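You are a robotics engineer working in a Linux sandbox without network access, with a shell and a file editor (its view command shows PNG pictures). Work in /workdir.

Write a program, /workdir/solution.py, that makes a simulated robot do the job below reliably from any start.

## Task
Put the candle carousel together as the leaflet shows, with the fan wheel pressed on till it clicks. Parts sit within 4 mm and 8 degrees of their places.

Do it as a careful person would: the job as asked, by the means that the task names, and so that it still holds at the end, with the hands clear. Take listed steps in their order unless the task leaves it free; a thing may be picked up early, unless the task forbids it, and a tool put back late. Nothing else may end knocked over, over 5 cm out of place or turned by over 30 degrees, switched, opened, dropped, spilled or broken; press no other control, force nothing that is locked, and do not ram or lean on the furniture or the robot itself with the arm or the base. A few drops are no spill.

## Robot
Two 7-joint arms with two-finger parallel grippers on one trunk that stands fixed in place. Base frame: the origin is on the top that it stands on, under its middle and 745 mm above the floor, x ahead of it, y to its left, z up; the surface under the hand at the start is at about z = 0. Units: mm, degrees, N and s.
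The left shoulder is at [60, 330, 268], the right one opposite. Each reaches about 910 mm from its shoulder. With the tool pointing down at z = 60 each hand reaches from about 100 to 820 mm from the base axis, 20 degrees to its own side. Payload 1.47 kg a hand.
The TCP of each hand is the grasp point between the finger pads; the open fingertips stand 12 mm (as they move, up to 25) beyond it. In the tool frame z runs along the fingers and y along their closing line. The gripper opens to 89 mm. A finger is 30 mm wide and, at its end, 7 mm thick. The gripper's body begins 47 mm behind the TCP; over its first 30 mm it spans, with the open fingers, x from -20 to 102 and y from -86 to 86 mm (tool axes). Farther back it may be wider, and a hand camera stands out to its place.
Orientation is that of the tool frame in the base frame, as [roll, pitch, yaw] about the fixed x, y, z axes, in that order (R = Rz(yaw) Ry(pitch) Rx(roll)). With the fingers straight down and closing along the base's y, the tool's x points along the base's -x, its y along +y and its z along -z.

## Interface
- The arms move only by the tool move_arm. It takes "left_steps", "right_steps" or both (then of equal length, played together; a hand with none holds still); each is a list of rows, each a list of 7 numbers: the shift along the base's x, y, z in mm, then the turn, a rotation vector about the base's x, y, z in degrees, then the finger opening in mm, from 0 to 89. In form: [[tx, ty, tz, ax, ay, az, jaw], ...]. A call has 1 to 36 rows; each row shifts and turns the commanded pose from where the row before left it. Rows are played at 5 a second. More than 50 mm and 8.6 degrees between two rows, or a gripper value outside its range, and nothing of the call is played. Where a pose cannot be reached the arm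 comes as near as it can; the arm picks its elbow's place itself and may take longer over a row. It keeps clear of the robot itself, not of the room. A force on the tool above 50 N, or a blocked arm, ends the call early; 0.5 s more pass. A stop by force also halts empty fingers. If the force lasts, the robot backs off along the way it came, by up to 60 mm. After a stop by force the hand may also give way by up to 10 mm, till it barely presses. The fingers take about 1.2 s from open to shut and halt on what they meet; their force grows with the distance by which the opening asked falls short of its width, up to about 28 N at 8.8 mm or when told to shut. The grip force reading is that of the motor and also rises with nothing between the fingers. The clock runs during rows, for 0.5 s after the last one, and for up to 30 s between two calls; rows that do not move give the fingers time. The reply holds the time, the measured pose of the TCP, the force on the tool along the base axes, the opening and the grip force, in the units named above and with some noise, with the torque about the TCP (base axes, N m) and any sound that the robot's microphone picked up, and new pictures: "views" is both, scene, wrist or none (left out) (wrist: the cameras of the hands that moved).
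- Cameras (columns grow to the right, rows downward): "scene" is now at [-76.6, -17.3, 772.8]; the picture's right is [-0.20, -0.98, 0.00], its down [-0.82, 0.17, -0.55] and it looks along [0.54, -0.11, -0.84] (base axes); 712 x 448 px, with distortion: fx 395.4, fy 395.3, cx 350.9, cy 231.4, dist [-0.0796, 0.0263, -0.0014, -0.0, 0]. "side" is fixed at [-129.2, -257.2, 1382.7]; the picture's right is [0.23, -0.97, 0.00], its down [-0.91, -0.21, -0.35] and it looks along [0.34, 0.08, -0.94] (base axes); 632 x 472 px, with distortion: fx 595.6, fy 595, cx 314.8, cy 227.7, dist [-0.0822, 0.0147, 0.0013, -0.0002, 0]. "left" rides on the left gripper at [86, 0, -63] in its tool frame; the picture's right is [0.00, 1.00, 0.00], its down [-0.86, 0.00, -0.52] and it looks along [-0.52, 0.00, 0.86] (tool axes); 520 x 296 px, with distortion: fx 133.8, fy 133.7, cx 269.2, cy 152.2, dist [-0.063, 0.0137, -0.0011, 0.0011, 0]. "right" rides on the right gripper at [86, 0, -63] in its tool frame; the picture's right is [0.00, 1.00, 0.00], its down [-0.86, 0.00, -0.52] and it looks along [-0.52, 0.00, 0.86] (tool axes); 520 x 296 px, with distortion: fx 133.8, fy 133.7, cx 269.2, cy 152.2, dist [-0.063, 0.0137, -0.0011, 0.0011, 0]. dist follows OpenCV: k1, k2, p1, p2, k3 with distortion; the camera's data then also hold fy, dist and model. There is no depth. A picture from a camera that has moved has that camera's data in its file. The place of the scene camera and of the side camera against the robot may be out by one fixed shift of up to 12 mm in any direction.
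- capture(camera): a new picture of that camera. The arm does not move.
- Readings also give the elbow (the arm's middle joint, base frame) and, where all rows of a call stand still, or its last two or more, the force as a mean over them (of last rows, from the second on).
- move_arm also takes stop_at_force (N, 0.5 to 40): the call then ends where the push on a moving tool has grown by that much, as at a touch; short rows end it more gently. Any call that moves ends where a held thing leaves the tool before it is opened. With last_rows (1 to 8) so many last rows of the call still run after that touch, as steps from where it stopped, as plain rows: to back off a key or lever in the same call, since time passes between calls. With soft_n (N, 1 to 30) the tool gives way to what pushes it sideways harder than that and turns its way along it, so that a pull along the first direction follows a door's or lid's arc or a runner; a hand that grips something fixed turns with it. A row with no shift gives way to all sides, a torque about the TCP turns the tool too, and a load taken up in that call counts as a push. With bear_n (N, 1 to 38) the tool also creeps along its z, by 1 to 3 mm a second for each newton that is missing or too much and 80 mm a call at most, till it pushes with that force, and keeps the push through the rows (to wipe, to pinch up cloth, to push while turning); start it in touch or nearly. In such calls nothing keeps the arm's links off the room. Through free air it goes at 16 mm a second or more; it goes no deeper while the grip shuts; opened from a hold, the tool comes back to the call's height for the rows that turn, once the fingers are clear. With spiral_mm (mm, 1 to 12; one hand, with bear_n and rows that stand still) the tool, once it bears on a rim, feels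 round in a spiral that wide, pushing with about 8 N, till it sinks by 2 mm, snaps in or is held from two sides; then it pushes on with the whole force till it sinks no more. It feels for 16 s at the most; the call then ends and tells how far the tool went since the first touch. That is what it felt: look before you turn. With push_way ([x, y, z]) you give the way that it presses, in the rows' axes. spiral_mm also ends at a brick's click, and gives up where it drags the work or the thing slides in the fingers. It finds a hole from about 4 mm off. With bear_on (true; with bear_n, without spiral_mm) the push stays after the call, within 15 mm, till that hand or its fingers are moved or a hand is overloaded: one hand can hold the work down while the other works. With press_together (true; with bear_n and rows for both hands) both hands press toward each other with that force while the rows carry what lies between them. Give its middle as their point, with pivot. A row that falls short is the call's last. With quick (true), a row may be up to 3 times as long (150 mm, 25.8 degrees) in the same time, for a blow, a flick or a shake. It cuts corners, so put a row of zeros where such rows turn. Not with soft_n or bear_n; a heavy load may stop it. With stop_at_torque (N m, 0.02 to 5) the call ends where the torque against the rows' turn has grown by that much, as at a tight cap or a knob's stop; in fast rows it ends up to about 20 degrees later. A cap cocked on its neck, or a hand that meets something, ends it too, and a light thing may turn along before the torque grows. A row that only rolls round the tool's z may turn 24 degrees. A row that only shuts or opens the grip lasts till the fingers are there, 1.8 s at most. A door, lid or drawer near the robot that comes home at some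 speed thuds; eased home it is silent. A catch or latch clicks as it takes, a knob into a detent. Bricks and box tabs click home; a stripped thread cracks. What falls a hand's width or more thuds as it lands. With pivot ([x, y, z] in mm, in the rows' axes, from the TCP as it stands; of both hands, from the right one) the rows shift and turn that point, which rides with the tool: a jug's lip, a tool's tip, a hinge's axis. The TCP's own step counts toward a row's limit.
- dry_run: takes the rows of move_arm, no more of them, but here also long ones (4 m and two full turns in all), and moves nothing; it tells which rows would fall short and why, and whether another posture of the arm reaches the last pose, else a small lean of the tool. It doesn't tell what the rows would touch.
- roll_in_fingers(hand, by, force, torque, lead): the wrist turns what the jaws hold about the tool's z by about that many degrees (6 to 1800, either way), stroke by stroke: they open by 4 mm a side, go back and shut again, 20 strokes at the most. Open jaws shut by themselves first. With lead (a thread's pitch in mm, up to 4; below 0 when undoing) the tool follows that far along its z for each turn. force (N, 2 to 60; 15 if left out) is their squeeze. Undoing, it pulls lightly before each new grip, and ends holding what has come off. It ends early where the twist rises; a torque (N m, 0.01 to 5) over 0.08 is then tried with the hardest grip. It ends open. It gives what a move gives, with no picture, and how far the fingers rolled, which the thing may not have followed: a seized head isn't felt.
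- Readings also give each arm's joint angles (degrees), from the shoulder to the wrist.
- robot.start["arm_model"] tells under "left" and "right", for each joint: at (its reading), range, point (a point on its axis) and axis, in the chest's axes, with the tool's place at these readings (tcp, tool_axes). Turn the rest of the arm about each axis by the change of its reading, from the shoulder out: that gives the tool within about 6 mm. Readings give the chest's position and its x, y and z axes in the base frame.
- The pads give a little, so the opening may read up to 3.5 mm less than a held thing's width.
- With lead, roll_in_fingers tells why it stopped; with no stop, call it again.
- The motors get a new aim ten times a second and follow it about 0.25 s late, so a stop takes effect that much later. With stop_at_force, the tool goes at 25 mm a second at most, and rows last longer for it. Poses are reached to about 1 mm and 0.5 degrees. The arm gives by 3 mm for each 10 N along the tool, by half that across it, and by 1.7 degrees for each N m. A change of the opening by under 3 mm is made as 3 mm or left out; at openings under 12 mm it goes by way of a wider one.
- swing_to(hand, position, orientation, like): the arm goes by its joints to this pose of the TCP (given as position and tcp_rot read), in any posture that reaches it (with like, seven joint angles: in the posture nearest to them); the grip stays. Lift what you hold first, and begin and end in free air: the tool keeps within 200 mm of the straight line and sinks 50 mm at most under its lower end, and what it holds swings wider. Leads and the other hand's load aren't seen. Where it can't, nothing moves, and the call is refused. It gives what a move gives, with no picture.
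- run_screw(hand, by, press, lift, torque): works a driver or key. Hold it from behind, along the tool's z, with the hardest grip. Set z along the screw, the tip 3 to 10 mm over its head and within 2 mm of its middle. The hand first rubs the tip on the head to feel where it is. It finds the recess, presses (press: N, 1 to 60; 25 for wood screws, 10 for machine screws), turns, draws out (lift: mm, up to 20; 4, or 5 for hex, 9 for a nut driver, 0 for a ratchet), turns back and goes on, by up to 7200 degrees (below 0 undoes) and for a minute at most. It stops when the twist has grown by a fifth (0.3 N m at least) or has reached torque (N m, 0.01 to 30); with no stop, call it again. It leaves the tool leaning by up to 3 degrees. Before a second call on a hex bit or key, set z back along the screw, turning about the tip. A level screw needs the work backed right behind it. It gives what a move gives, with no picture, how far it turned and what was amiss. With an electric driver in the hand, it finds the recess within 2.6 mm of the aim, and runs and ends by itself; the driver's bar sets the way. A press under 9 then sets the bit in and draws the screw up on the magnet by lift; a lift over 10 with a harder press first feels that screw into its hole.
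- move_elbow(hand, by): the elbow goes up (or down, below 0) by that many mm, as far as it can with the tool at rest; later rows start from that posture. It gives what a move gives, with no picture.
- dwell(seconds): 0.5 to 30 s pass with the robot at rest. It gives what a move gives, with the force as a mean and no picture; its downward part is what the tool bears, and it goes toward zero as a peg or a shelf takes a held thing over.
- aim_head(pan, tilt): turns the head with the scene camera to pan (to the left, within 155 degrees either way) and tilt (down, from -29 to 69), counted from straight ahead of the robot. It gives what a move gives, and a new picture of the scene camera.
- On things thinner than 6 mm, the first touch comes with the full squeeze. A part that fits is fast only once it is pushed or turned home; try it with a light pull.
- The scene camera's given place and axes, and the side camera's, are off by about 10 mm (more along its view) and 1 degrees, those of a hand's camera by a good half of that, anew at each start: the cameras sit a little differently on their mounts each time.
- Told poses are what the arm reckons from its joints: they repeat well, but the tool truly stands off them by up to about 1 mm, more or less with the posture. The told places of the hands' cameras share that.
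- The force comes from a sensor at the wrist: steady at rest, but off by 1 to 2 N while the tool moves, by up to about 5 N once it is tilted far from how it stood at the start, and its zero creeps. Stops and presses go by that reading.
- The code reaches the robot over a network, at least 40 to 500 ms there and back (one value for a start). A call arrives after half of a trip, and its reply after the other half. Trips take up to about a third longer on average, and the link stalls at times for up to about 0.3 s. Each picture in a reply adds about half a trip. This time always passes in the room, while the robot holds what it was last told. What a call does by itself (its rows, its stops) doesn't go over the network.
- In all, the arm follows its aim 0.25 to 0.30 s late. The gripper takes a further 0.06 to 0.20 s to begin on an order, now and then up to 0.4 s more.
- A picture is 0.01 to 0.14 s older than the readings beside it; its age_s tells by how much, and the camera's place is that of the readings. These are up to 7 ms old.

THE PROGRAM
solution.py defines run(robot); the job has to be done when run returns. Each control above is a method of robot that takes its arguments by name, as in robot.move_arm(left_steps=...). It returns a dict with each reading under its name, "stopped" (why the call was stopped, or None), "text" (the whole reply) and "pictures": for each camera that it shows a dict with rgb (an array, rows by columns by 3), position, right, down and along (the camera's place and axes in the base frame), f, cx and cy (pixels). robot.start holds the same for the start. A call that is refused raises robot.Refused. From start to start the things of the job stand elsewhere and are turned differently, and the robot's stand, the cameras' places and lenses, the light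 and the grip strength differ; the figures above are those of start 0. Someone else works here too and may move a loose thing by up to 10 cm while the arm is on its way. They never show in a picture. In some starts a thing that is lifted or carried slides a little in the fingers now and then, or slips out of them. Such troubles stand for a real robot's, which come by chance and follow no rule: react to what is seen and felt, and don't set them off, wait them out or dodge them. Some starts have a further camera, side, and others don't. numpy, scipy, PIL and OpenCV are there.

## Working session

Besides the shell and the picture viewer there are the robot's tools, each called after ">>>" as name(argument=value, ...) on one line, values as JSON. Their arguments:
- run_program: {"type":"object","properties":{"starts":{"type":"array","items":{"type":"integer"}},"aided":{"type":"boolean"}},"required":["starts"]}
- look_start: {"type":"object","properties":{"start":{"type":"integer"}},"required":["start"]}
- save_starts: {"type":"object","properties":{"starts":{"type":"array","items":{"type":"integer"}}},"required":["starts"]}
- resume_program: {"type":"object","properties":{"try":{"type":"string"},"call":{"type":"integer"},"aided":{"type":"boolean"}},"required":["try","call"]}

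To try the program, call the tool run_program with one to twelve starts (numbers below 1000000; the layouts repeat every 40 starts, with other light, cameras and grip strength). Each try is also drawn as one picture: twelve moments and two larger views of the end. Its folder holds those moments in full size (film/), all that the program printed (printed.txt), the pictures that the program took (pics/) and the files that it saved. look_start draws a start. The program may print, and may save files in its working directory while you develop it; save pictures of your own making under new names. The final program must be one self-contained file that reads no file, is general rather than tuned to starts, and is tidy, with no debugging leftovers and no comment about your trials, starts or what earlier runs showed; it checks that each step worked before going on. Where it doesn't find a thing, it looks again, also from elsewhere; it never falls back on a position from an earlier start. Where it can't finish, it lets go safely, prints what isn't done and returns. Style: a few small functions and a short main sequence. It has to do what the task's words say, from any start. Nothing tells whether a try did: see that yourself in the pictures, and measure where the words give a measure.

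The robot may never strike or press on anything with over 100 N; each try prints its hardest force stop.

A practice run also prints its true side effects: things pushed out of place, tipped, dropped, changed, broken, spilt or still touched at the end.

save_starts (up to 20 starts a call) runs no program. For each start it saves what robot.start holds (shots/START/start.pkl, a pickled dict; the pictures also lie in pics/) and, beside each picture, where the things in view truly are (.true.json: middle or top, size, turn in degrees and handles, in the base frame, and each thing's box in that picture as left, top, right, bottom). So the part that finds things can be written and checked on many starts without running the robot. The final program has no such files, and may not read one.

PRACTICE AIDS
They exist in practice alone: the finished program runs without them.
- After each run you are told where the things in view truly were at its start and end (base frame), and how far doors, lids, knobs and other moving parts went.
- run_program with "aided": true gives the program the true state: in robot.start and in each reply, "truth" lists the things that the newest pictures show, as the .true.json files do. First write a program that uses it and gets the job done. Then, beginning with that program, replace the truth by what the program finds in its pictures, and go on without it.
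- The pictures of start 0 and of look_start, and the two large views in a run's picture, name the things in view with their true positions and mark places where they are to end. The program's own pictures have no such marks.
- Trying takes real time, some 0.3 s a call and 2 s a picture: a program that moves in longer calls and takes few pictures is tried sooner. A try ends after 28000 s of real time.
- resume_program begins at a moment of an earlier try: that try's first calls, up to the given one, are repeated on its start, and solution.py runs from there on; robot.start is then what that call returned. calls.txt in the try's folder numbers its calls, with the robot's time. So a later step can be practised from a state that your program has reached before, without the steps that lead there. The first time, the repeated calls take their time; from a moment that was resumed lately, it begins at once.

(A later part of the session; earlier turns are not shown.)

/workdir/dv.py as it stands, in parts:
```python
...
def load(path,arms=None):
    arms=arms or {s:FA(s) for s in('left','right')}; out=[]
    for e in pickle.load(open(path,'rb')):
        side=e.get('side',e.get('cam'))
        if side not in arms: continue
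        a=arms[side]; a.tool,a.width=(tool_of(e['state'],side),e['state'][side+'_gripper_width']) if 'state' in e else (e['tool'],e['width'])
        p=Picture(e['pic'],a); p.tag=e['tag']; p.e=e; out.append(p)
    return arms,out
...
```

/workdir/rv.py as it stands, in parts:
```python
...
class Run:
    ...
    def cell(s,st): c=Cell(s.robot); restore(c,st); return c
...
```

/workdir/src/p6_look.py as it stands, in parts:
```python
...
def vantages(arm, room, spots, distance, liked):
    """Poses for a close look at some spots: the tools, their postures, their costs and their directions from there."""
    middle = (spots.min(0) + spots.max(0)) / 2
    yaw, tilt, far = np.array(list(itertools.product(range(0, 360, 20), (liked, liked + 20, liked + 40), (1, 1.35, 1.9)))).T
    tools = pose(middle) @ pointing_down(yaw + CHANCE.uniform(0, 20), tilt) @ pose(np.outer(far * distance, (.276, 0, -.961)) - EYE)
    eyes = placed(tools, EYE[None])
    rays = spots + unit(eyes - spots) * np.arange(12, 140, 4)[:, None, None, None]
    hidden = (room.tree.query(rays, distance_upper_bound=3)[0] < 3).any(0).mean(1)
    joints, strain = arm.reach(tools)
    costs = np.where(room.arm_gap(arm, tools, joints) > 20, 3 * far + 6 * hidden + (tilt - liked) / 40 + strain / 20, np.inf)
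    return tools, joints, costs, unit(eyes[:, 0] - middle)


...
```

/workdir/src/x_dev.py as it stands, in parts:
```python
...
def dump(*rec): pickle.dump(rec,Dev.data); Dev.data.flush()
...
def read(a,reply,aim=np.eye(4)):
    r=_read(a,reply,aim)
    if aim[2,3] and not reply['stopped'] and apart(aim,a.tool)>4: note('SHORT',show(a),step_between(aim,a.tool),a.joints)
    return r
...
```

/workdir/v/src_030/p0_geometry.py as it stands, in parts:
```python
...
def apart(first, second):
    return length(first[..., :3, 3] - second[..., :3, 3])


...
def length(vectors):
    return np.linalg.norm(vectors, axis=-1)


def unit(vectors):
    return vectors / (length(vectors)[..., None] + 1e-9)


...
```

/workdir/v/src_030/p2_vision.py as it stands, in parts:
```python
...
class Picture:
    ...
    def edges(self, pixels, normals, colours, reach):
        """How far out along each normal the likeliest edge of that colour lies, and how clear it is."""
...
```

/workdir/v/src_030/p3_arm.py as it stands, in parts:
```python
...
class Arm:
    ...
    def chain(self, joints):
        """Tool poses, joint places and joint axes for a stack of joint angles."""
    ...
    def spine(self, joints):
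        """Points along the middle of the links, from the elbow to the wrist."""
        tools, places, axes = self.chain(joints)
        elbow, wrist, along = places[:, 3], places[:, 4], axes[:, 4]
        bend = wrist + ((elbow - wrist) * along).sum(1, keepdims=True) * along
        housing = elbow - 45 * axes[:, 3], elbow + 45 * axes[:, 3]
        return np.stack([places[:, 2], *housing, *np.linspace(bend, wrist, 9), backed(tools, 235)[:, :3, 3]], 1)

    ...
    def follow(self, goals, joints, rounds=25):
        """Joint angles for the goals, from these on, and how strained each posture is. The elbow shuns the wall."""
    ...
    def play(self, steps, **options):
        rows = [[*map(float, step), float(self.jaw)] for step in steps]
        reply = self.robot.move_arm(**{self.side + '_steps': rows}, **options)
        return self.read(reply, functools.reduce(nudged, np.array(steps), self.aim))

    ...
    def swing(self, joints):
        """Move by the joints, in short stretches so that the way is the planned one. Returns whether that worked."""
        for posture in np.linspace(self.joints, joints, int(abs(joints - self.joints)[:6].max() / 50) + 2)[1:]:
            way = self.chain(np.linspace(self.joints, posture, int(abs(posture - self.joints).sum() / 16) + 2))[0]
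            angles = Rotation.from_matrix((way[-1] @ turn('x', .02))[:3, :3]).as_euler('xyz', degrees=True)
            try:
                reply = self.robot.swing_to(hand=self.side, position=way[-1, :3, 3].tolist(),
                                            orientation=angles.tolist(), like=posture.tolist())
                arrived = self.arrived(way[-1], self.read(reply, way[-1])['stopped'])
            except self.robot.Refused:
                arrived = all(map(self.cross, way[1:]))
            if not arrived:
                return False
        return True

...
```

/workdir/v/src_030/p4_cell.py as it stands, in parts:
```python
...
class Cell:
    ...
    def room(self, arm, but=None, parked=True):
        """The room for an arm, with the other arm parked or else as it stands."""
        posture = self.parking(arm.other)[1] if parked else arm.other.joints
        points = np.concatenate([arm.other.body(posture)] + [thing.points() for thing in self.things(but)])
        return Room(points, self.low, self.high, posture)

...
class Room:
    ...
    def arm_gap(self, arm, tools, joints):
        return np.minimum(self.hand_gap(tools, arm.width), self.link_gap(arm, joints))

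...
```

```bash
cd /workdir && export OMP_NUM_THREADS=1; cp -r src v/src_035; grep -c "leant" runs/035_*/trace.txt; cat > a28.py <<'E'
from rv import *
import glob,sys,re
rows=[]; texts=collections.Counter()
for f in sorted(glob.glob(f'runs/{sys.argv[1]}_start*/data.pkl')):
    name=f.split('/')[1]; r=Run(name); c=r.cell(r.states[-1][4]); lo,hi=c.low,c.high
    for x in r.calls:
        for l in x[6]: texts[re.sub(r'[-\d.]+','#',l)[:110]]+=1
    for k,a in enumerate(c.arms):
        q=np.array([x[4][k][0] for x in r.calls]); T=a.chain(q)[0]; sp=a.spine(q); g=np.minimum(hi[1]-sp[...,1].max(1),sp[...,1].min(1)-lo[1])-60
        idx=[i for i in range(1,len(q)) if r.calls[i][2]=='move_arm' and a.side+'_steps' in r.calls[i][3] and r.calls[i][1]>10]
        idx=np.array(idx); pred=a.follow(T[idx],q[idx-1],12)[0]; dev=length(a.spine(pred)[:,0]-sp[idx,0])
        sw=np.array([i for i in range(1,len(q)) if r.calls[i][2]=='swing_to' and r.calls[i][3]['hand']==a.side]); like=np.array([r.calls[i][3]['like'] for i in sw]); d2=length(a.spine(like)[:,0]-sp[sw,0])
        print(name,a.side,'min wall gap %.0f at %d'%(g[10:].min(),r.calls[10+g[10:].argmin()][1]),'rows dev',np.percentile(dev,[50,90,99,100]),'swing dev',np.percentile(d2,[50,90,99,100]))
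        for j,i in enumerate(idx): rows.append((dev[j],name,a.side,r.calls[i][1],q[i-1],q[i],pred[j],g[i],apart(T[i],T[i-1])))
rows.sort(key=lambda r:-r[0])
for x in rows[:30]: print('%.0f'%x[0],x[1][4:],x[2][0],x[3],x[4].round().astype(int),x[5].round().astype(int),x[6].round().astype(int),'gap %.0f move %.0f'%x[7:])
for t,n in texts.most_common(20): print(n,t)
pickle.dump(rows,open('v/rows.pkl','wb'))
E
python a28.py 035
```

```text
runs/035_start113/trace.txt:0
runs/035_start123/trace.txt:0
runs/035_start84/trace.txt:0
runs/035_start86/trace.txt:0
runs/035_start87/trace.txt:0
runs/035_start88/trace.txt:0
runs/035_start89/trace.txt:0
runs/035_start91/trace.txt:0
runs/035_start92/trace.txt:0
runs/035_start93/trace.txt:0
035_start113 left min wall gap 14 at 418 rows dev [ 2.9  9.1 22.2 41.1] swing dev [1.6 3.9 6.2 6.5]
035_start113 right min wall gap 35 at 686 rows dev [ 2.7 16.7 39.6 66.2] swing dev [ 2.   5.1 14.1 16.2]
035_start123 left min wall gap 28 at 548 rows dev [ 2.   9.1 27.3 67.5] swing dev [1.7 3.9 6.  6.3]
035_start123 right min wall gap 33 at 497 rows dev [ 2.1  7.  68.9 76.9] swing dev [ 1.8  4.2 13.2 17.1]
035_start84 left min wall gap 37 at 721 rows dev [ 2.4  8.7 38.5 66.9] swing dev [ 1.6  3.4  6.8 15.8]
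035_start84 right min wall gap 28 at 608 rows dev [ 1.9  9.3 33.8 37.4] swing dev [ 1.3  3.3  6.2 10.3]
035_start86 left min wall gap 28 at 507 rows dev [ 1.4  6.  40.8 87.8] swing dev [ 1.6  3.4  6.8 16.5]
035_start86 right min wall gap 33 at 234 rows dev [ 2.7  9.9 42.8 72.2] swing dev [ 1.5  3.9 14.7 17.7]
035_start87 left min wall gap 12 at 815 rows dev [ 2.9  9.2 21.7 40.2] swing dev [1.5 3.8 6.3 6.7]
035_start87 right min wall gap 39 at 70 rows dev [  1.8   7.8  66.1 230.9] swing dev [ 1.7  4.5 11.6 15.4]
035_start88 left min wall gap 3 at 654 rows dev [ 2.6  7.5 23.  41.7] swing dev [1.5 3.5 5.5 5.7]
035_start88 right min wall gap 36 at 71 rows dev [  2.4  13.5 285.6 329.2] swing dev [ 1.8  6.7 19.4 20.7]
035_start89 left min wall gap 23 at 204 rows dev [ 2.7  9.  43.3 90.2] swing dev [1.9 3.5 4.3 5.4]
035_start89 right min wall gap 11 at 68 rows dev [  2.3  10.8 132.4 240. ] swing dev [ 1.6  5.3 16.3 18. ]
035_start91 left min wall gap -1 at 221 rows dev [ 3.1 18.2 39.8 42.9] swing dev [1.6 3.4 5.8 9. ]
035_start91 right min wall gap 21 at 783 rows dev [  2.5  19.5 254.9 302.3] swing dev [ 1.8  6.9 16.1 18.4]
035_start92 left min wall gap 23 at 213 rows dev [  2.9   8.7  73.7 122.7] swing dev [ 1.6  3.7  9.6 17.2]
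035_start92 right min wall gap 39 at 325 rows dev [ 1.6 16.  48.  72.9] swing dev [ 1.5  4.3 10.3 15.4]
035_start93 left min wall gap 32 at 628 rows dev [ 2.6  7.3 32.7 39.2] swing dev [1.6 3.3 5.3 5.7]
035_start93 right min wall gap 27 at 758 rows dev [ 1.5  9.7 38.3 60. ] swing dev [ 1.8  4.4 13.6 15. ]
329 start88 r 69 [ 30 -75   6 173  15  58 -23] [  82 -113  -68  181  -81   91   30] [ 27 -71  19 175  34  45 -33] gap 49 move 94
302 start91 r 69 [ 27 -75   5 173  16  59 -26] [  76 -104  -66  181  -77   81   27] [ 23 -70  20 175  37  46 -37] gap 34 move 95
295 start88 r 72 [ 93 -97 -38 168 -54  86  34] [ 96 -92 -51 158 -66  83  28] [ 46 -53 -21 164 -11  43 -14] gap 39 move 81
294 start91 r 71 [  76 -104  -66  181  -76   81   27] [ 90 -97 -38 168 -53  85  31] [ 35 -72  -2 172   6  57 -18] gap 31 move 96
291 start88 r 71 [  82 -113  -68  181  -81   91   31] [ 93 -97 -38 168 -54  86  34] [ 38 -72  -2 172   4  56 -14] gap 36 move 95
288 start91 r 72 [ 90 -97 -38 168 -53  85  31] [ 94 -90 -52 158 -64  81  26] [ 45 -52 -21 164 -11  44 -16] gap 35 move 80
273 start88 r 70 [  82 -113  -68  181  -81   91   30] [  82 -113  -68  181  -81   91   31] [ 44 -71 -20 175 -18  43  -5] gap 49 move 0
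240 start89 r 68 [ 48 -67   0 171   2  52  -3] [ 90 -86 -59 179 -75  68  42] [ 46 -61   4 175   8  34  -6] gap 11 move 97
235 start89 r 70 [ 90 -86 -59 179 -75  68  42] [100 -87 -38 167 -55  79  42] [ 55 -68  -7 171  -9  52   5] gap 16 move 94
234 start91 r 70 [  76 -104  -66  181  -77   81   27] [  76 -104  -66  181  -76   81   27] [ 42 -71 -20 175 -17  42  -8] gap 34 move 0
231 start87 r 68 [ 33 -70   2 171  10  55 -21] [ 70 -84 -57 181 -67  60  23] [ 25 -66  20 175  36  43 -36] gap 47 move 97
225 start87 r 70 [ 70 -84 -57 181 -67  60  24] [ 81 -87 -36 169 -46  74  25] [ 38 -70  -3 171   3  55 -15] gap 39 move 95
162 start89 r 69 [ 90 -86 -59 179 -75  68  42] [ 90 -86 -59 179 -75  68  42] [ 67 -63 -34 175 -45  39  25] gap 11 move 0
130 start87 r 69 [ 70 -84 -57 181 -67  60  23] [ 70 -84 -57 181 -67  60  24] [ 49 -67 -28 175 -30  40   1] gap 47 move 0
123 start92 l 421 [  22  -48   47  168   -7   19 -119] [  22  -48   47  168   -7   19 -119] [ 54 -35  10 163 -57  33 -84] gap 98 move 0
123 start92 l 428 [  22  -48   47  168   -7   19 -119] [  22  -48   47  168   -7   19 -119] [ 54 -35  10 163 -57  33 -84] gap 98 move 0
120 start92 l 419 [  35  -63   29  153   -5   52 -134] [  22  -48   47  168   -7   20 -119] [ 53 -35  11 163 -56  33 -85] gap 99 move 160
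90 start89 l 51 [ 28 -25  44 163  33  14  -7] [ 29 -41  35 155  28  38  -8] [ 57 -34   7 156  -3  34  15] gap 87 move 96
89 start88 r 105 [145 -68 -24 172 -57 106 -50] [145 -68 -24 172 -57 106 -50] [127 -62 -10 173 -50  92 -58] gap 193 move 0
89 start88 r 99 [145 -68 -24 172 -57 106 -50] [145 -68 -24 172 -57 106 -50] [127 -62 -10 173 -50  92 -58] gap 193 move 0
88 start86 l 52 [ 28 -25  40 164  36  14 -15] [ 26 -42  34 156  31  38 -14] [ 52 -36   8 157   2  34   8] gap 90 move 95
83 start88 r 97 [146 -69   4 140 -39 137 -67] [145 -68 -24 172 -57 106 -50] [128 -62 -12 173 -50  93 -58] gap 193 move 235
77 start123 r 501 [126 -62 -15 150 -58  97 -84] [126 -62 -15 150 -58  97 -84] [109 -59  -7 152 -51  86 -91] gap 91 move 0
77 start123 r 508 [126 -62 -15 150 -58  97 -84] [126 -62 -15 150 -58  97 -84] [109 -59  -7 152 -51  85 -91] gap 91 move 0
76 start86 l 16 [ 16 -46  20 148  15  76 -64] [ 16 -45  20 148  15  76 -64] [ 37 -42   4 149   3  73 -51] gap 107 move 1
74 start92 l 216 [  36  -42   31  166  -30   21 -109] [  36  -42   31  166  -30   21 -109] [ 57 -36   9 163 -56  31 -91] gap 63 move 0
74 start92 l 222 [  36  -42   31  166  -30   21 -109] [  36  -42   31  166  -30   21 -109] [ 57 -36   9 163 -56  31 -91] gap 63 move 1
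73 start92 l 214 [  44  -50   18  160  -24   35 -124] [  36  -42   31  166  -30   21 -109] [ 57 -36  10 163 -55  31 -91] gap 63 move 89
73 start92 r 311 [-38 -39   0 122   0  97 -37] [-33 -47  18 124  13 102 -18] [-13 -44   8 124   6 100  -6] gap 309 move 171
72 start86 r 231 [-38 -38   0 122   0  97 -38] [-33 -47  18 124  13 101 -18] [-14 -44   8 124   6  99  -7] gap 305 move 169
```

```bash
cd /workdir && export OMP_NUM_THREADS=1; cat > a29.py <<'E'
from rv import *
import glob,sys,re
rows=[]
for f in sorted(glob.glob(f'runs/{sys.argv[1]}_start*/data.pkl')):
    name=f.split('/')[1]; r=Run(name); c=r.cell(r.states[-1][4]); lo,hi=c.low,c.high; a=c.arms[0]
    q=np.array([x[4][0][0] for x in r.calls]); T=a.chain(q)[0]; g=hi[1]-a.spine(q)[...,1].max(1)-60
    idx=np.array([i for i in range(1,len(q)) if r.calls[i][2]=='move_arm' and 'left_steps' in r.calls[i][3] and r.calls[i][1]>6])
    pred=a.follow(T[idx],q[idx-1],12)[0]; gp=hi[1]-a.spine(pred)[...,1].max(1)-60
    for j,i in enumerate(idx):
        if apart(T[i],T[i-1])>5: rows.append((g[i]-gp[j],name,r.calls[i][1],q[i-1],q[i],pred[j],g[i-1],g[i],apart(T[i],T[i-1]),hi[1]))
rows.sort(key=lambda r:r[0])
def pr(x): print('%.0f'%x[0],x[1][9:],x[2],x[3].round().astype(int),x[4].round().astype(int),x[5].round().astype(int),'gap %.0f>%.0f move %.0f wall %.0f'%x[6:])
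for x in rows[:14]: pr(x)
print(len(rows))
for x in sorted(rows,key=lambda r:r[7])[:12]: pr(x)
E
python a29.py 035
```

```text
-38 92 496 [ 15 -38   8 121   5  96  22] [ 11 -50 -10 126  -8 102   2] [  0 -49  -6 127  -4 102  -4] gap 109>91 move 172 wall 570
-37 86 438 [ 16 -38   8 121   5  96  22] [ 11 -50 -10 126  -8 102   3] [  1 -49  -6 127  -4 102  -4] gap 103>85 move 171 wall 565
-37 88 654 [ 27 -33   6 118   4  94  32] [ 23 -50 -10 127  -8 103  15] [ 13 -49  -5 127  -4 102   9] gap 45>3 move 171 wall 520
-34 91 661 [ 27 -33   6 118   3  94  33] [ 22 -50  -9 127  -7 103  14] [ 13 -49  -5 127  -4 102   9] gap 44>7 move 171 wall 520
-29 93 128 [ 22  18  24 125  37  38  73] [ 22  21  24 125  38  36  71] [ 44  19   1 124  48  40  65] gap 162>168 move 20 wall 519
-26 84 96 [ 35 -50  16 169  58  26 121] [ 46 -40  12 171  75  12 105] [ 34 -42  21 170  81  19 101] gap 51>44 move 51 wall 570
-25 93 127 [ 21  17  24 124  37  40  73] [ 22  18  24 125  37  38  73] [ 44  17   1 124  46  42  67] gap 161>162 move 7 wall 519
-24 84 107 [ 46 -40  12 171  75  12 105] [ 44 -41  10 171  72  14 104] [ 34 -42  18 170  78  20 100] gap 44>46 move 14 wall 570
-24 93 122 [ 17   0  22 136  41  49  68] [ 21  17  24 124  37  39  73] [ 43  16   1 124  45  43  68] gap 126>161 move 89 wall 519
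-24 91 474 [ 50 -25   0 162 -41  50 -63] [ 55 -33   4 157 -32  64 -67] [ 40 -34  18 157 -24  60 -74] gap 36>0 move 70 wall 520
-21 91 355 [ 17 -43   3 124   2  99  19] [ 14 -49  -6 127  -4 102  10] [  8 -49  -3 127  -2 102   6] gap 45>34 move 85 wall 520
-21 113 442 [ 17 -42   3 124   2  98  20] [ 15 -49  -6 127  -4 102  10] [  9 -49  -3 127  -2 102   7] gap 38>27 move 85 wall 515
-20 93 445 [ 17 -42   4 124   2  99  20] [ 14 -49  -6 127  -4 102  10] [  9 -49  -3 127  -2 102   7] gap 44>34 move 86 wall 519
-20 87 488 [ 17 -42   4 124   3  98  20] [ 14 -49  -6 127  -4 102  10] [  9 -49  -3 127  -2 102   7] gap 40>29 move 86 wall 515
1937
-24 91 474 [ 50 -25   0 162 -41  50 -63] [ 55 -33   4 157 -32  64 -67] [ 40 -34  18 157 -24  60 -74] gap 36>0 move 70 wall 520
-37 88 654 [ 27 -33   6 118   4  94  32] [ 23 -50 -10 127  -8 103  15] [ 13 -49  -5 127  -4 102   9] gap 45>3 move 171 wall 520
-34 91 661 [ 27 -33   6 118   3  94  33] [ 22 -50  -9 127  -7 103  14] [ 13 -49  -5 127  -4 102   9] gap 44>7 move 171 wall 520
-15 113 418 [ 51 -21  -1 158 -38  54 -56] [ 57 -27   1 151 -31  68 -59] [ 46 -27  12 152 -26  65 -63] gap 44>14 move 70 wall 515
-7 87 814 [ 75  -8   6 148 -20  66 -28] [ 72 -23  -1 158 -25  68 -35] [ 64 -23   6 158 -22  67 -38] gap 86>16 move 84 wall 515
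-13 91 232 [ 31 -60  32 174  74  31 119] [ 28 -52  30 171  76  29 112] [ 24 -53  32 170  78  32 110] gap -1>20 move 22 wall 520
2 91 436 [ 32 -26  20 164 -37  30 -87] [ 43 -33  20 159 -25  46 -92] [ 45 -32  17 158 -27  47 -91] gap 64>21 move 75 wall 520
-16 87 129 [ 14 -57  10 173  60  47  96] [ 25 -58  27 173  73  38 108] [ 20 -59  29 172  75  42 106] gap 38>21 move 81 wall 515
-21 113 442 [ 17 -42   3 124   2  98  20] [ 15 -49  -6 127  -4 102  10] [  9 -49  -3 127  -2 102   7] gap 38>27 move 85 wall 515
-2 89 109 [ 37 -51  11 160 -12  92 -45] [ 36 -56   8 172 -16  84 -46] [ 35 -55   8 171 -16  83 -46] gap 37>28 move 71 wall 570
-13 88 160 [ 32 -28  -6 164 -20  71 -23] [ 32 -31  -6 162 -20  75 -24] [ 27 -31  -1 163 -18  74 -26] gap 36>29 move 17 wall 520
-20 87 488 [ 17 -42   4 124   3  98  20] [ 14 -49  -6 127  -4 102  10] [  9 -49  -3 127  -2 102   7] gap 40>29 move 86 wall 515
```

```bash
cd /workdir && export OMP_NUM_THREADS=1; cat > a30.py <<'E'
import pickle,numpy as np
np.set_printoptions(suppress=True,precision=1,linewidth=170)
rows=[r for r in pickle.load(open('v/rows.pkl','rb')) if r[8]>15 and r[3]>20]
q0=np.array([r[4] for r in rows]); q1=np.array([r[5] for r in rows]); pr=np.array([r[6] for r in rows]); dev=np.array([r[0] for r in rows])
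def tab(name,v,edges):
    print(name)
    for a,b in zip(edges,edges[1:]):
        m=(v>=a)&(v<b)
        if m.any(): print('  ',a,b,m.sum(),np.percentile(dev[m],[50,90,100]))
mx=lambda f:np.maximum(f(q0),f(pr))
tab('j7',mx(lambda q:abs(q[:,6])),[0,100,120,130,140,145,150,155,180])
tab('j4',mx(lambda q:q[:,3]),[0,140,150,160,165,170,173,182])
tab('j2',mx(lambda q:-q[:,1]),[-90,0,40,50,60,65,70,120])
tab('j6',mx(lambda q:-q[:,5]),[-140,-100,-60,-40,-30,-20,0])
for r in rows:
    if max(abs(r[4][6]),abs(r[6][6]))>146: print('%.0f'%r[0],r[1][9:],r[2][0],r[3],r[4].round(),r[5].round(),r[6].round(),'%.0f'%r[8])
E
python a30.py
```

```text
j7
   0 100 2341 [  2.6  12.5 329.2]
   100 120 72 [ 2.4 13.3 66.2]
   120 130 30 [ 3.1 18.3 73.4]
   130 140 32 [  2.5  12.8 119.5]
   140 145 25 [ 8.3 12.4 18.9]
   145 150 27 [ 2.7  8.9 10.6]
   150 155 26 [ 5.9 16.8 23.1]
   155 180 21 [ 2.3  8.3 15.9]
j4
   0 140 1714 [ 2.6 11.  72.9]
   140 150 352 [ 2.2  8.1 31.8]
   150 160 266 [ 3.  15.1 66.1]
   160 165 92 [  2.2  26.8 119.5]
   165 170 63 [  3.1  27.2 295.1]
   170 173 50 [ 4.4 41.7 82.6]
   173 182 37 [  7.7 260.5 329.2]
j2
   -90 0 1163 [ 2.9  7.9 39.2]
   0 40 1224 [ 1.9  9.3 90.2]
   40 50 108 [22.5 54.5 72.9]
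   50 60 23 [ 9.7 37.5 73.4]
   60 65 8 [ 33.4  82.2 119.5]
   65 70 25 [ 22.3  76.  240. ]
   70 120 23 [ 32.  294.8 329.2]
j6
   -140 -100 48 [ 4.9 24.1 41. ]
   -100 -60 1161 [ 3.3 18.7 82.6]
   -60 -40 1071 [  2.2   8.  329.2]
   -40 -30 190 [  1.8  11.9 240. ]
   -30 -20 75 [ 0.8  3.7 35.7]
   -20 0 29 [18.3 53.4 90.2]
23 86 r 583 [-39. -51.   0. 152.  47.  86. 150.] [-40. -49.  -5. 146.  42.  92. 150.] [-46. -49.  -2. 145.  44.  95. 148.] 46
20 84 r 784 [-35. -13.  -6. 124.  44.  89. 150.] [-37. -24.  -8. 126.  42.  97. 154.] [-47. -23.  -1. 126.  44. 100. 152.] 71
18 113 r 527 [ -38.   35.    6.  124.   68.  105. -150.] [ -37.   34.    7.  126.   70.  104. -150.] [ -30.   33.    0.  126.   72.  107. -151.] 21
16 92 r 801 [  52.  -27.  -23.  136.   18.   62. -163.] [  62.   17.  -12.  102.   34.   49. -156.] [  51.   17.    0.  103.   30.   48. -154.] 278
16 123 l 676 [  52.   29.    8.   89.   28.   38. -149.] [  53.   32.    8.   87.   28.   37. -149.] [  59.   32.    1.   86.   33.   38. -152.] 22
15 113 r 526 [ -40.   35.    4.  123.   66.  106. -150.] [ -38.   35.    6.  124.   68.  105. -150.] [ -33.   35.    0.  124.   69.  108. -151.] 23
15 88 r 720 [-21. -38.   1. 145.  41.  71. 152.] [-23. -38.  -4. 138.  37.  80. 153.] [-28. -38.  -0. 138.  39.  81. 151.] 53
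14 123 l 675 [  54.   28.    5.   86.   25.   43. -143.] [  52.   29.    8.   89.   28.   38. -149.] [  58.   29.    1.   88.   33.   39. -152.] 21
12 91 l 195 [  39.   59.    9.   54.   24.  104. -138.] [  34.   35.    6.   91.   23.   94. -150.] [  38.   35.    0.   91.   25.   95. -151.] 114
12 92 r 828 [  62.   17.  -12.  102.   34.   49. -156.] [  60.   11.  -13.  101.   31.   56. -154.] [  49.   11.   -0.  101.   28.   55. -152.] 58
11 113 r 522 [ -44.   34.    1.  116.   61.  114. -146.] [ -40.   35.    4.  123.   66.  106. -150.] [ -36.   35.    0.  123.   67.  108. -151.] 78
11 91 l 689 [ 38.  41.   4.  80.  80.  72. 147.] [ 40.  42.   5.  78.  81.  70. 147.] [ 43.  42.   0.  78.  83.  71. 147.] 22
9 91 l 688 [ 36.  41.   3.  79.  78.  75. 148.] [ 38.  41.   4.  80.  80.  72. 147.] [ 40.  41.   0.  80.  82.  73. 146.] 21
8 91 l 800 [  47.   30.    5.   79.   48.   51. -155.] [  48.   32.    6.   78.   48.   49. -154.] [  51.   32.    1.   77.   50.   51. -155.] 21
8 87 l 736 [  55.   20.    5.   94.   63.   55. -154.] [  56.   23.    6.   92.   63.   53. -154.] [  60.   23.    1.   92.   65.   54. -154.] 20
8 87 l 625 [  49.   37.    5.   64.   33.   52. -157.] [  52.   48.    6.   55.   31.   49. -154.] [  54.   48.    2.   54.   35.   50. -155.] 69
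8 84 r 783 [-32. -14.  -1. 132.  49.  80. 149.] [-35. -13.  -6. 124.  44.  89. 150.] [-42. -13.  -0. 124.  45.  90. 149.] 67
7 91 l 799 [  47.   27.    4.   81.   47.   52. -152.] [  47.   30.    5.   79.   48.   51. -155.] [  50.   30.    1.   79.   50.   52. -156.] 20
7 88 r 834 [  46.  -61.   -4.  164.  -18.   50. -149.] [  48.  -52.    2.  160.  -17.   46. -143.] [  49.  -52.    1.  160.  -19.   47. -141.] 46
6 87 l 735 [  53.   19.    4.   93.   62.   60. -154.] [  55.   20.    5.   94.   63.   55. -154.] [  58.   20.    1.   93.   64.   56. -154.] 26
6 88 l 784 [  54.   13.    5.  101.   -1.   67. -149.] [  54.   14.    6.  103.   -1.   64. -149.] [  59.   14.    0.  103.    1.   64. -150.] 21
6 91 l 684 [ 34.  27.   1. 100.  80.  77. 140.] [ 36.  41.   3.  79.  78.  75. 148.] [ 38.  41.   0.  79.  80.  76. 147.] 80
6 88 l 787 [  54.   14.    6.  103.   -0.   64. -150.] [  53.   12.    6.   98.   -0.   70. -150.] [  59.   12.    0.   98.    1.   70. -151.] 39
6 87 r 684 [ -36.    6.   -1.  130.   67.  101. -149.] [ -41.   12.   -6.  121.   60.  110. -150.] [ -47.   12.   -0.  121.   60.  109. -149.] 81
6 84 r 598 [ -30.    4.   -6.  146.   80.   99. -150.] [ -35.    7.  -10.  142.   73.  104. -151.] [ -45.    7.   -0.  142.   72.  103. -151.] 52
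5 113 r 568 [-22. -28.   3. 167.  -8.  60. 155.] [-22. -36.   3. 162.  -7.  73. 153.] [-21. -36.   2. 162.  -8.  73. 154.] 55
5 87 l 630 [  51.   49.    9.   58.   34.   42. -160.] [  53.   53.    9.   53.   33.   42. -159.] [  54.   53.    7.   53.   35.   43. -160.] 20
5 88 l 776 [  55.   11.    4.   91.   -0.   78. -150.] [  55.   12.    5.  101.   -1.   67. -150.] [  59.   12.    0.  101.    0.   67. -150.] 70
4 87 l 801 [  54.   10.    5.  104.   -1.   65. -151.] [  54.   11.    5.  107.   -2.   61. -151.] [  59.   11.    0.  107.   -1.   61. -152.] 22
4 87 l 803 [  54.   11.    5.  107.   -2.   61. -151.] [  54.    9.    6.  102.   -1.   68. -151.] [  59.    9.    0.  102.   -1.   68. -152.] 43
4 86 l 708 [  58.    2.    6.  117.   44.   23. -151.] [  58.    6.    7.  116.   45.   21. -152.] [  65.    6.   -1.  115.   46.   21. -152.] 21
3 87 l 793 [  56.    9.    4.   93.   -1.   78. -152.] [  55.   10.    4.  103.   -1.   66. -151.] [  58.   10.    0.  103.   -0.   66. -152.] 70
3 89 l 691 [-12. -30.   1. 146.  47.  70. 147.] [-11. -26.   1. 146.  49.  68. 143.] [ -9. -27.   0. 146.  48.  68. 144.] 22
3 89 l 641 [-25. -10.   3. 123.  50.  96. 149.] [-24.  -9.   4. 126.  52.  94. 145.] [-20.  -9.   0. 126.  52.  94. 145.] 22
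3 113 r 587 [ 64.  58.  -1.  51.   5.  65. 148.] [ 59.  16.  -3. 106.   6.  52. 139.] [ 57.  16.  -0. 106.   6.  52. 140.] 191
3 89 l 637 [-28. -24.   0. 136.  47. 101. 147.] [-25. -10.   4. 123.  50.  96. 149.] [-22.  -9.   0. 123.  50.  95. 149.] 81
3 91 l 818 [  57.   14.    3.  103.   -0.   63. -151.] [  56.   12.    3.   99.   -0.   69. -150.] [  59.   12.    0.   99.    0.   69. -151.] 39
3 87 l 310 [ 56.   0.   5. 135.  -0.  45. 150.] [ 55.  -6.   6. 130.   0.  55. 149.] [ 61.  -6.   0. 130.  -0.  55. 150.] 62
3 113 r 567 [-23. -17.   3. 169. -10.  48. 158.] [-22. -28.   3. 167.  -8.  60. 155.] [-21. -27.   2. 167.  -9.  60. 155.] 46
2 113 r 533 [ -37.   34.    7.  126.   70.  104. -151.] [ -39.    4.    8.  130.   80.  114. -125.] [ -31.    4.    0.  130.   80.  114. -125.] 204
2 91 l 815 [  58.   12.    2.  102.   -1.   66. -150.] [  57.   13.    2.  104.   -1.   63. -150.] [  59.   13.    0.  104.   -0.   63. -151.] 19
2 86 l 780 [  50.    4.    6.  108.   -0.   67. -157.] [  48.   -4.    4.  118.    0.   66. -161.] [  54.   -4.   -1.  118.   -0.   66. -160.] 52
2 113 r 586 [ 64.  65.  -1.  49.   5.  60. 148.] [ 64.  58.  -1.  51.   5.  65. 148.] [ 63.  58.  -0.  51.   4.  65. 148.] 68
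2 86 l 774 [  51.    5.    5.  111.   -1.   64. -157.] [  51.    6.    5.  113.   -1.   60. -157.] [  55.    6.    1.  113.   -0.   60. -157.] 21
2 87 l 629 [  52.   48.    6.   55.   31.   49. -154.] [  51.   49.    9.   58.   34.   42. -160.] [  52.   49.    8.   58.   35.   43. -160.] 23
2 88 l 314 [  56.    2.    6.  133.   -1.   45. -147.] [  56.   -4.    7.  128.    0.   55. -148.] [  62.   -4.    0.  128.   -0.   55. -148.] 62
2 88 l 791 [  53.   12.    6.   98.   -0.   70. -150.] [  49.   -5.    4.  119.    2.   66. -157.] [  54.   -5.   -0.  119.    1.   66. -157.] 103
2 113 r 638 [-27.  30.   0. 106.  44.  50. 147.] [-27.  24.  -2. 104.  41.  56. 152.] [-28.  24.  -0. 105.  40.  56. 152.] 58
2 86 l 776 [  51.    6.    5.  113.   -1.   60. -157.] [  50.    4.    6.  108.   -0.   67. -157.] [  55.    4.    1.  108.   -0.   67. -157.] 43
2 113 r 584 [ 64.  62.  -1.  47.   5.  65. 148.] [ 64.  65.  -1.  49.   5.  60. 148.] [ 64.  65.  -0.  49.   4.  60. 148.] 46
2 113 r 583 [ 58.  45.  -1.  67.   6.  62. 142.] [ 64.  62.  -1.  47.   5.  65. 148.] [ 64.  62.  -0.  47.   4.  65. 149.] 97
2 86 l 766 [  52.    4.    4.  100.   -0.   76. -158.] [  52.    5.    5.  110.   -0.   65. -157.] [  55.    5.    1.  110.   -0.   65. -157.] 68
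2 91 l 807 [  58.   11.    1.   91.    0.   78. -151.] [  58.   12.    2.  100.   -0.   68. -151.] [  59.   12.    0.  100.    0.   68. -151.] 68
2 113 r 561 [-21. -29.   4. 160.  -6.  68. 155.] [-21. -25.   4. 162.  -7.  63. 156.] [-20. -25.   3. 161.  -7.  63. 156.] 25
1 113 r 565 [-22. -23.   4. 164.  -8.  58. 156.] [-23. -17.   3. 169. -10.  48. 158.] [-23. -17.   3. 169. -11.  48. 158.] 45
1 113 r 564 [-21. -25.   4. 162.  -7.  63. 156.] [-22. -23.   4. 164.  -8.  58. 156.] [-21. -23.   3. 164.  -8.  58. 157.] 22
1 86 l 707 [  57.   -1.    6.  119.   39.   24. -144.] [  58.    2.    6.  117.   44.   23. -151.] [  64.    3.   -0.  117.   45.   23. -151.] 22
1 89 l 769 [  56.    3.    2.  110.    0.   68. -156.] [  54.   -5.    1.  119.    0.   66. -160.] [  56.   -5.   -1.  119.    0.   66. -160.] 53
1 93 l 303 [ 38.   6.  19. 128.  -3.  46. 147.] [ 38.   1.  19. 123.  -0.  56. 145.] [ 56.   1.   1. 123.  -0.  56. 145.] 62
1 87 l 296 [ 57.  -8.   4. 127.   0.  61. 149.] [ 57.  -3.   4. 133.   0.  50. 149.] [ 61.  -3.   0. 133.  -0.  50. 150.] 63
1 88 l 312 [  56.   -1.    6.  132.   -0.   49. -148.] [  56.    2.    6.  133.   -1.   45. -147.] [  62.    2.    0.  133.   -0.   45. -148.] 25
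1 88 l 306 [  57.   -6.    6.  125.    0.   61. -148.] [  56.   -2.    6.  131.   -0.   50. -148.] [  62.   -1.    0.  131.   -0.   50. -148.] 63
1 89 l 763 [  57.    4.    2.  112.    0.   64. -156.] [  56.    5.    2.  114.    0.   61. -156.] [  58.    5.    1.  114.    0.   61. -156.] 21
1 91 l 822 [  56.   12.    3.   99.   -0.   69. -150.] [  54.    3.    2.  110.    0.   67. -154.] [  56.    3.    0.  110.    0.   67. -154.] 51
1 89 l 765 [  56.    5.    2.  114.    0.   61. -156.] [  56.    3.    2.  110.    0.   68. -156.] [  58.    3.    0.  109.    0.   68. -156.] 42
0 89 l 755 [  56.   -7.   -1.  112.   -0.   75. -160.] [  57.    3.    2.  112.   -0.   65. -156.] [  58.    3.    0.  112.   -0.   65. -156.] 87
0 113 r 631 [-30.  25.  -1. 104.  40.  57. 149.] [-30.  30.  -0. 105.  43.  52. 144.] [-30.  30.   0. 105.  43.  51. 145.] 55
0 87 l 308 [ 56.  -2.   5. 133.   0.  49. 150.] [ 56.   0.   5. 135.  -0.  45. 150.] [ 61.   0.   0. 135.  -0.  45. 150.] 24
0 113 r 637 [-28.  35.   2. 105.  46.  46. 143.] [-27.  30.   0. 106.  44.  50. 147.] [-27.  30.  -0. 106.  44.  50. 147.] 45
```

```bash
cd /workdir && export OMP_NUM_THREADS=1; cat > a31.py <<'E'
from rv import *
import glob,sys,re
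for f in sorted(glob.glob(f'runs/{sys.argv[1]}_start*/data.pkl')):
    name=f.split('/')[1]; r=Run(name); c=r.cell(r.states[-1][4]); lo,hi=c.low,c.high; a=c.arms[0]
    tr=[(int(l.split()[0]),l[10:].strip()) for l in open(f'runs/{name}/trace.txt') if l[:4].strip().isdigit()]
    q=np.array([x[4][0][0] for x in r.calls]); T=a.chain(q)[0]; g=hi[1]-a.spine(q)[...,1].max(1)-60
    bad=np.flatnonzero(((q[:,1]<-54)|(q[:,3]>168))&(g<70)); last=-9
    for i in bad:
        if i-last>12 and i>8:
            n=r.calls[i][1]; what=[t.split()[0] for k,t in tr if k<n and t.split()[0] in('look_closer','take','hover','hand_over','put_down','survey','calibrate','insert','confirm','press_wheel')][-1]
            print(name[9:],n,what,r.calls[i][2],q[i].round(),T[i,:3,3].round(),'gap %.0f'%g[i])
        last=i
E
python a31.py 035
```

```text
113 183 look_closer swing_to [-17. -42.   2. 170.  26.  73.  41.] [237. 283. 130.] gap 62
123 548 hover swing_to [ 30. -65.  10. 158.  44.  56. 126.] [234.  57. 356.] gap 28
123 813 hover swing_to [ 28. -59.   1. 154.  38.  57. 121.] [286.  94. 363.] gap 37
84 95 hover swing_to [ 35. -50.  16. 169.  58.  26. 121.] [293.  53. 247.] gap 51
86 507 hover swing_to [ 32. -55.   2. 152.  44.  63. 108.] [242.  55. 353.] gap 28
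86 804 hover swing_to [ 28. -61.   2. 155.  40.  59. 120.] [267.  84. 362.] gap 31
87 128 hover swing_to [ 14. -57.  10. 173.  60.  47.  96.] [306. 129. 221.] gap 38
87 401 hover swing_to [ 11. -56.   3. 167.  52.  58.  91.] [302. 139. 251.] gap 43
87 555 hover swing_to [ 11. -57.  13. 140.  30.  81.  62.] [257. 122. 375.] gap 53
88 554 hover swing_to [ 21. -58.  24. 151.  59.  60. 116.] [216.  -6. 356.] gap 35
89 109 look_closer move_arm [ 36. -56.   8. 172. -16.  84. -46.] [202. 312. 152.] gap 28
89 537 hover swing_to [ 30. -64.   9. 156.  47.  62. 118.] [212.  49. 355.] gap 29
91 219 hover swing_to [ 13. -55.  19. 150.  39.  70.  59.] [257.  82. 313.] gap 59
92 418 hover swing_to [  35.  -63.   29.  153.   -5.   52. -134.] [250.  67. 357.] gap 32
93 462 hover swing_to [ 20. -58.  25. 154.  53.  47. 132.] [270.  16. 349.] gap 38
93 511 hover swing_to [ 21. -56.  24. 152.  57.  53. 122.] [245.  -0. 353.] gap 36
93 802 look_closer swing_to [ 25. -34.   2. 168.  41.  51.  68.] [248. 131. 129.] gap 39
93 823 hover swing_to [ 20. -58.  25. 152.  50.  47. 137.] [272.  17. 363.] gap 37
```

```bash
cd /workdir && export OMP_NUM_THREADS=1; python - <<'E'
p='src/p6_look.py'; s=open(p).read()
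s=s.replace("""    costs = np.where(room.arm_gap(arm, tools, joints) > 20, 3 * far + 6 * hidden + (tilt - liked) / 40 + strain / 20, np.inf)
    return tools, joints, costs, unit(eyes[:, 0] - middle)
""","""    folded = (-45 - joints[:, 1]).clip(0) + (joints[:, 3] - 160).clip(0)  # A folded arm swings its elbow out by itself.
    costs = 3 * far + 6 * hidden + (tilt - liked) / 40 + strain / 20 + folded / 5
    return tools, joints, np.where(room.arm_gap(arm, tools, joints) > 20, costs, np.inf), unit(eyes[:, 0] - middle)
""")
open(p,'w').write(s)
E
./build.sh; ./tv.sh 035_start92 "mount wheel" | cut -c1-160 | head -30; python st.py 035; grep -h "lower" runs/035_start92/trace.txt | awk '{printf "%s:%s ", $1,$NF}'
```

```text
1855 solution.py
493 mount wheel
500 seen wheel[469.4 -260.1 39.9 179.9 0. -30.2] s0.56
500 plan -> cost 1.6 w24 tip[0. 0. -16.] z[0. 0. 1.] lean 0 L
507 fit take [0.4 0.2 0.2 0.1 0.1 0.4] 0.51
513 shove wheel[469.4 -260.1 39.9 179.9 0. -30.2] s0.56
513 mount wheel
522 seen wheel[469.5 -260.3 40.1 179.9 0.3 -30.2] s0.54
522 find wheel vane-> wheel[469.5 -260.3 44.8 0.3 0.1 -90.2] s0.71
522 seen wheel[469.5 -260.3 44.8 0. 0. -90.2] s0.71
522 plan -> cost 0.7 w60 tip[0. 0. -14.] z[0. 0. -1.] lean 0 L
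529 fit take [0.5 0.6 0.3 0.2 0.1 0.2] 0.65
532 hold L w60.9 [-0.3 0.8 0.3 0. 0.2 0.2] 
542 hold L w60.9 [-0.1 0.9 0.5 0.1 0.5 0.2] 
mh-> 545 lower -> 1.48
549 seen wheel[388.8 -59.6 179.3 0. 0. -88.2] s0.75
549 SEATED
549 press_wheel 
567 heard: snap
568 SHORT L [-1.7 2.2 -11.5 0.5 0.5 0.1] [42.9 8.7 7.2 110. -1.1 62.1 -39.4]
569 mount vane
575 seen vane[343.8 -450.1 17.5 0. 0. 89.8] s0.88
575 plan -> cost 5.7 w10 tip[22. 0. 12.5] z[0. 0. -1.] lean 0 R
579 fit take [-0.3 0.5 0. 0. 0. 0. ] 0.73
582 hold R w9.9 [-0.5 0.3 0. 0. 0. 0. ] T [0.4 0.3 1.6] tilt 0/0
591 hold R w9.9 [0. 0.2 0.7 0. 0.1 0. ] T [0.4 0.4 0.6] tilt 0/0
mh-> 591 feel_peg R [371.6 -70.6 168. 0. 0. -148.5]
0.64 600 seen vane[371.7 -70.5 168.5 0. 0. -149.2] s0.55
600 SEATED
600 mount vane
608 seen vane[299.8 -450.2 17.2 0. 0. 89.8] s0.81
turntable pecks 1 1 1 1 1 1 1 1 1 1 | h -0.64 0.56
     .56T .65T .54T .56T .55T .58T .61T .56T .46T .45T
fir pecks 1 1 1 1 1 1 4* 10 11 1 | h -1.78 -0.31
     .65T .71T .47T .47T .57T .67T ? .57T .51T .52T
snowman pecks 1 1 1 1 1 1 1 1 1 1 | h -2.62 0.33
     .35T .31T .23T .25T .26T .30T .28T .32T .29T .25T
bell pecks 1 1 1 2 1 1 1 1 1 1 | h -1.09 0.42
     .58T .60T .63T .57T .59T .66T .58T .63T .68T .67T
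post pecks 1 1 1 1 1 1 1 1 1 1 1 1 1 1 2 1 1 1 1 1 1 1 1 1 1 1 1 1 1 1 | h -1.19 1.43
     .31T .34T .27T .34T .43T .55T .24F .31T .42T .34T .47T .45T .35T .28T .32T .43T .37T .41T .34T .40T .44T .33T .34T .47T .24T .21T .29T .38T .27T .41T
crown pecks 1 1 1 1 1 3 1 1 1 1 | h -0.07 0.78
     .52T .50T .56T .54T .52T .61T .45T .64T .56T .61T
candle pecks 1 1 1 1 2 1 1 1 1 1 1 2 1 10 1 1 3 1 3 1 1 1 1 1 1 1 1 1 1 1 | h -1.39 1.21
     .66T .45T .63T .57T .67T .71T .66T .67T .69T .64T .66T .61T .62T .60T .59T .64T .55T .81T .63T .61T .71T .65T .55T .77T .61T .68T .58T .63T .54T .51T
wheel pecks 1 1 1 1 1 1 1 1 1 1 | h 1.4 1.86
     .79T .80T .75T .83T .71T .86T .86T .71T .75T .74T
vane pecks 1 1 1 1 2 1 1 1 1 1 1 1 1 1 1 1 1 1 1 1 1 1 1 1 1 1 1 1 1 1 1 1 1 1 1 1 1 1* 1 1 1 1 1 1 1 1 1 1 1 1 16 1 1 1 1 1 1 1 1 1 | h -2.4 2.97
     .55T .69T .60T .53T .66T .46T .55T .63T .64T .64T .65T .59T .57T .50T .58T .39T .68T .66T .43T .55T .58T .60T .55T .60T .48T .63T .70T .54T .55T .54T .45T .60T .63T .58T .62T .61T .51T ? .56T .58T .74T .63T .51T .54T .62T .60T .61T .60T .55T .72T .64T .31T .66T .60T .49T .60T .58T .64T .57T .71T
finial pecks 1 1 1 1 1 1 1 1 1 1 | h -0.69 1.36
     .39F .50F .42T .53F .27F .38F .40T .47T .24F .46T
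93:0.53 130:7.56 138:6.32 142:6.32 146:6.05 150:6.09 154:6.08 158:6.12 162:6.25 169:6.29 173:6.46 176:-1.04 218:-1.00 252:-0.12 286:0.37 320:1.22 355:0.86 387:0.58 424:0.52 457:0.51 489:1.21 545:1.48 596:0.64 629:1.08 682:9.57 689:9.87 692:10.37 695:9.77 698:10.07 701:9.87 704:10.90 707:9.67 714:6.03 718:6.00 722:6.13 726:6.36 730:6.10 734:5.83 738:6.26 741:-2.40 774:0.49 842:0.88 895:0.12 930:-0.27 944:6} 
```

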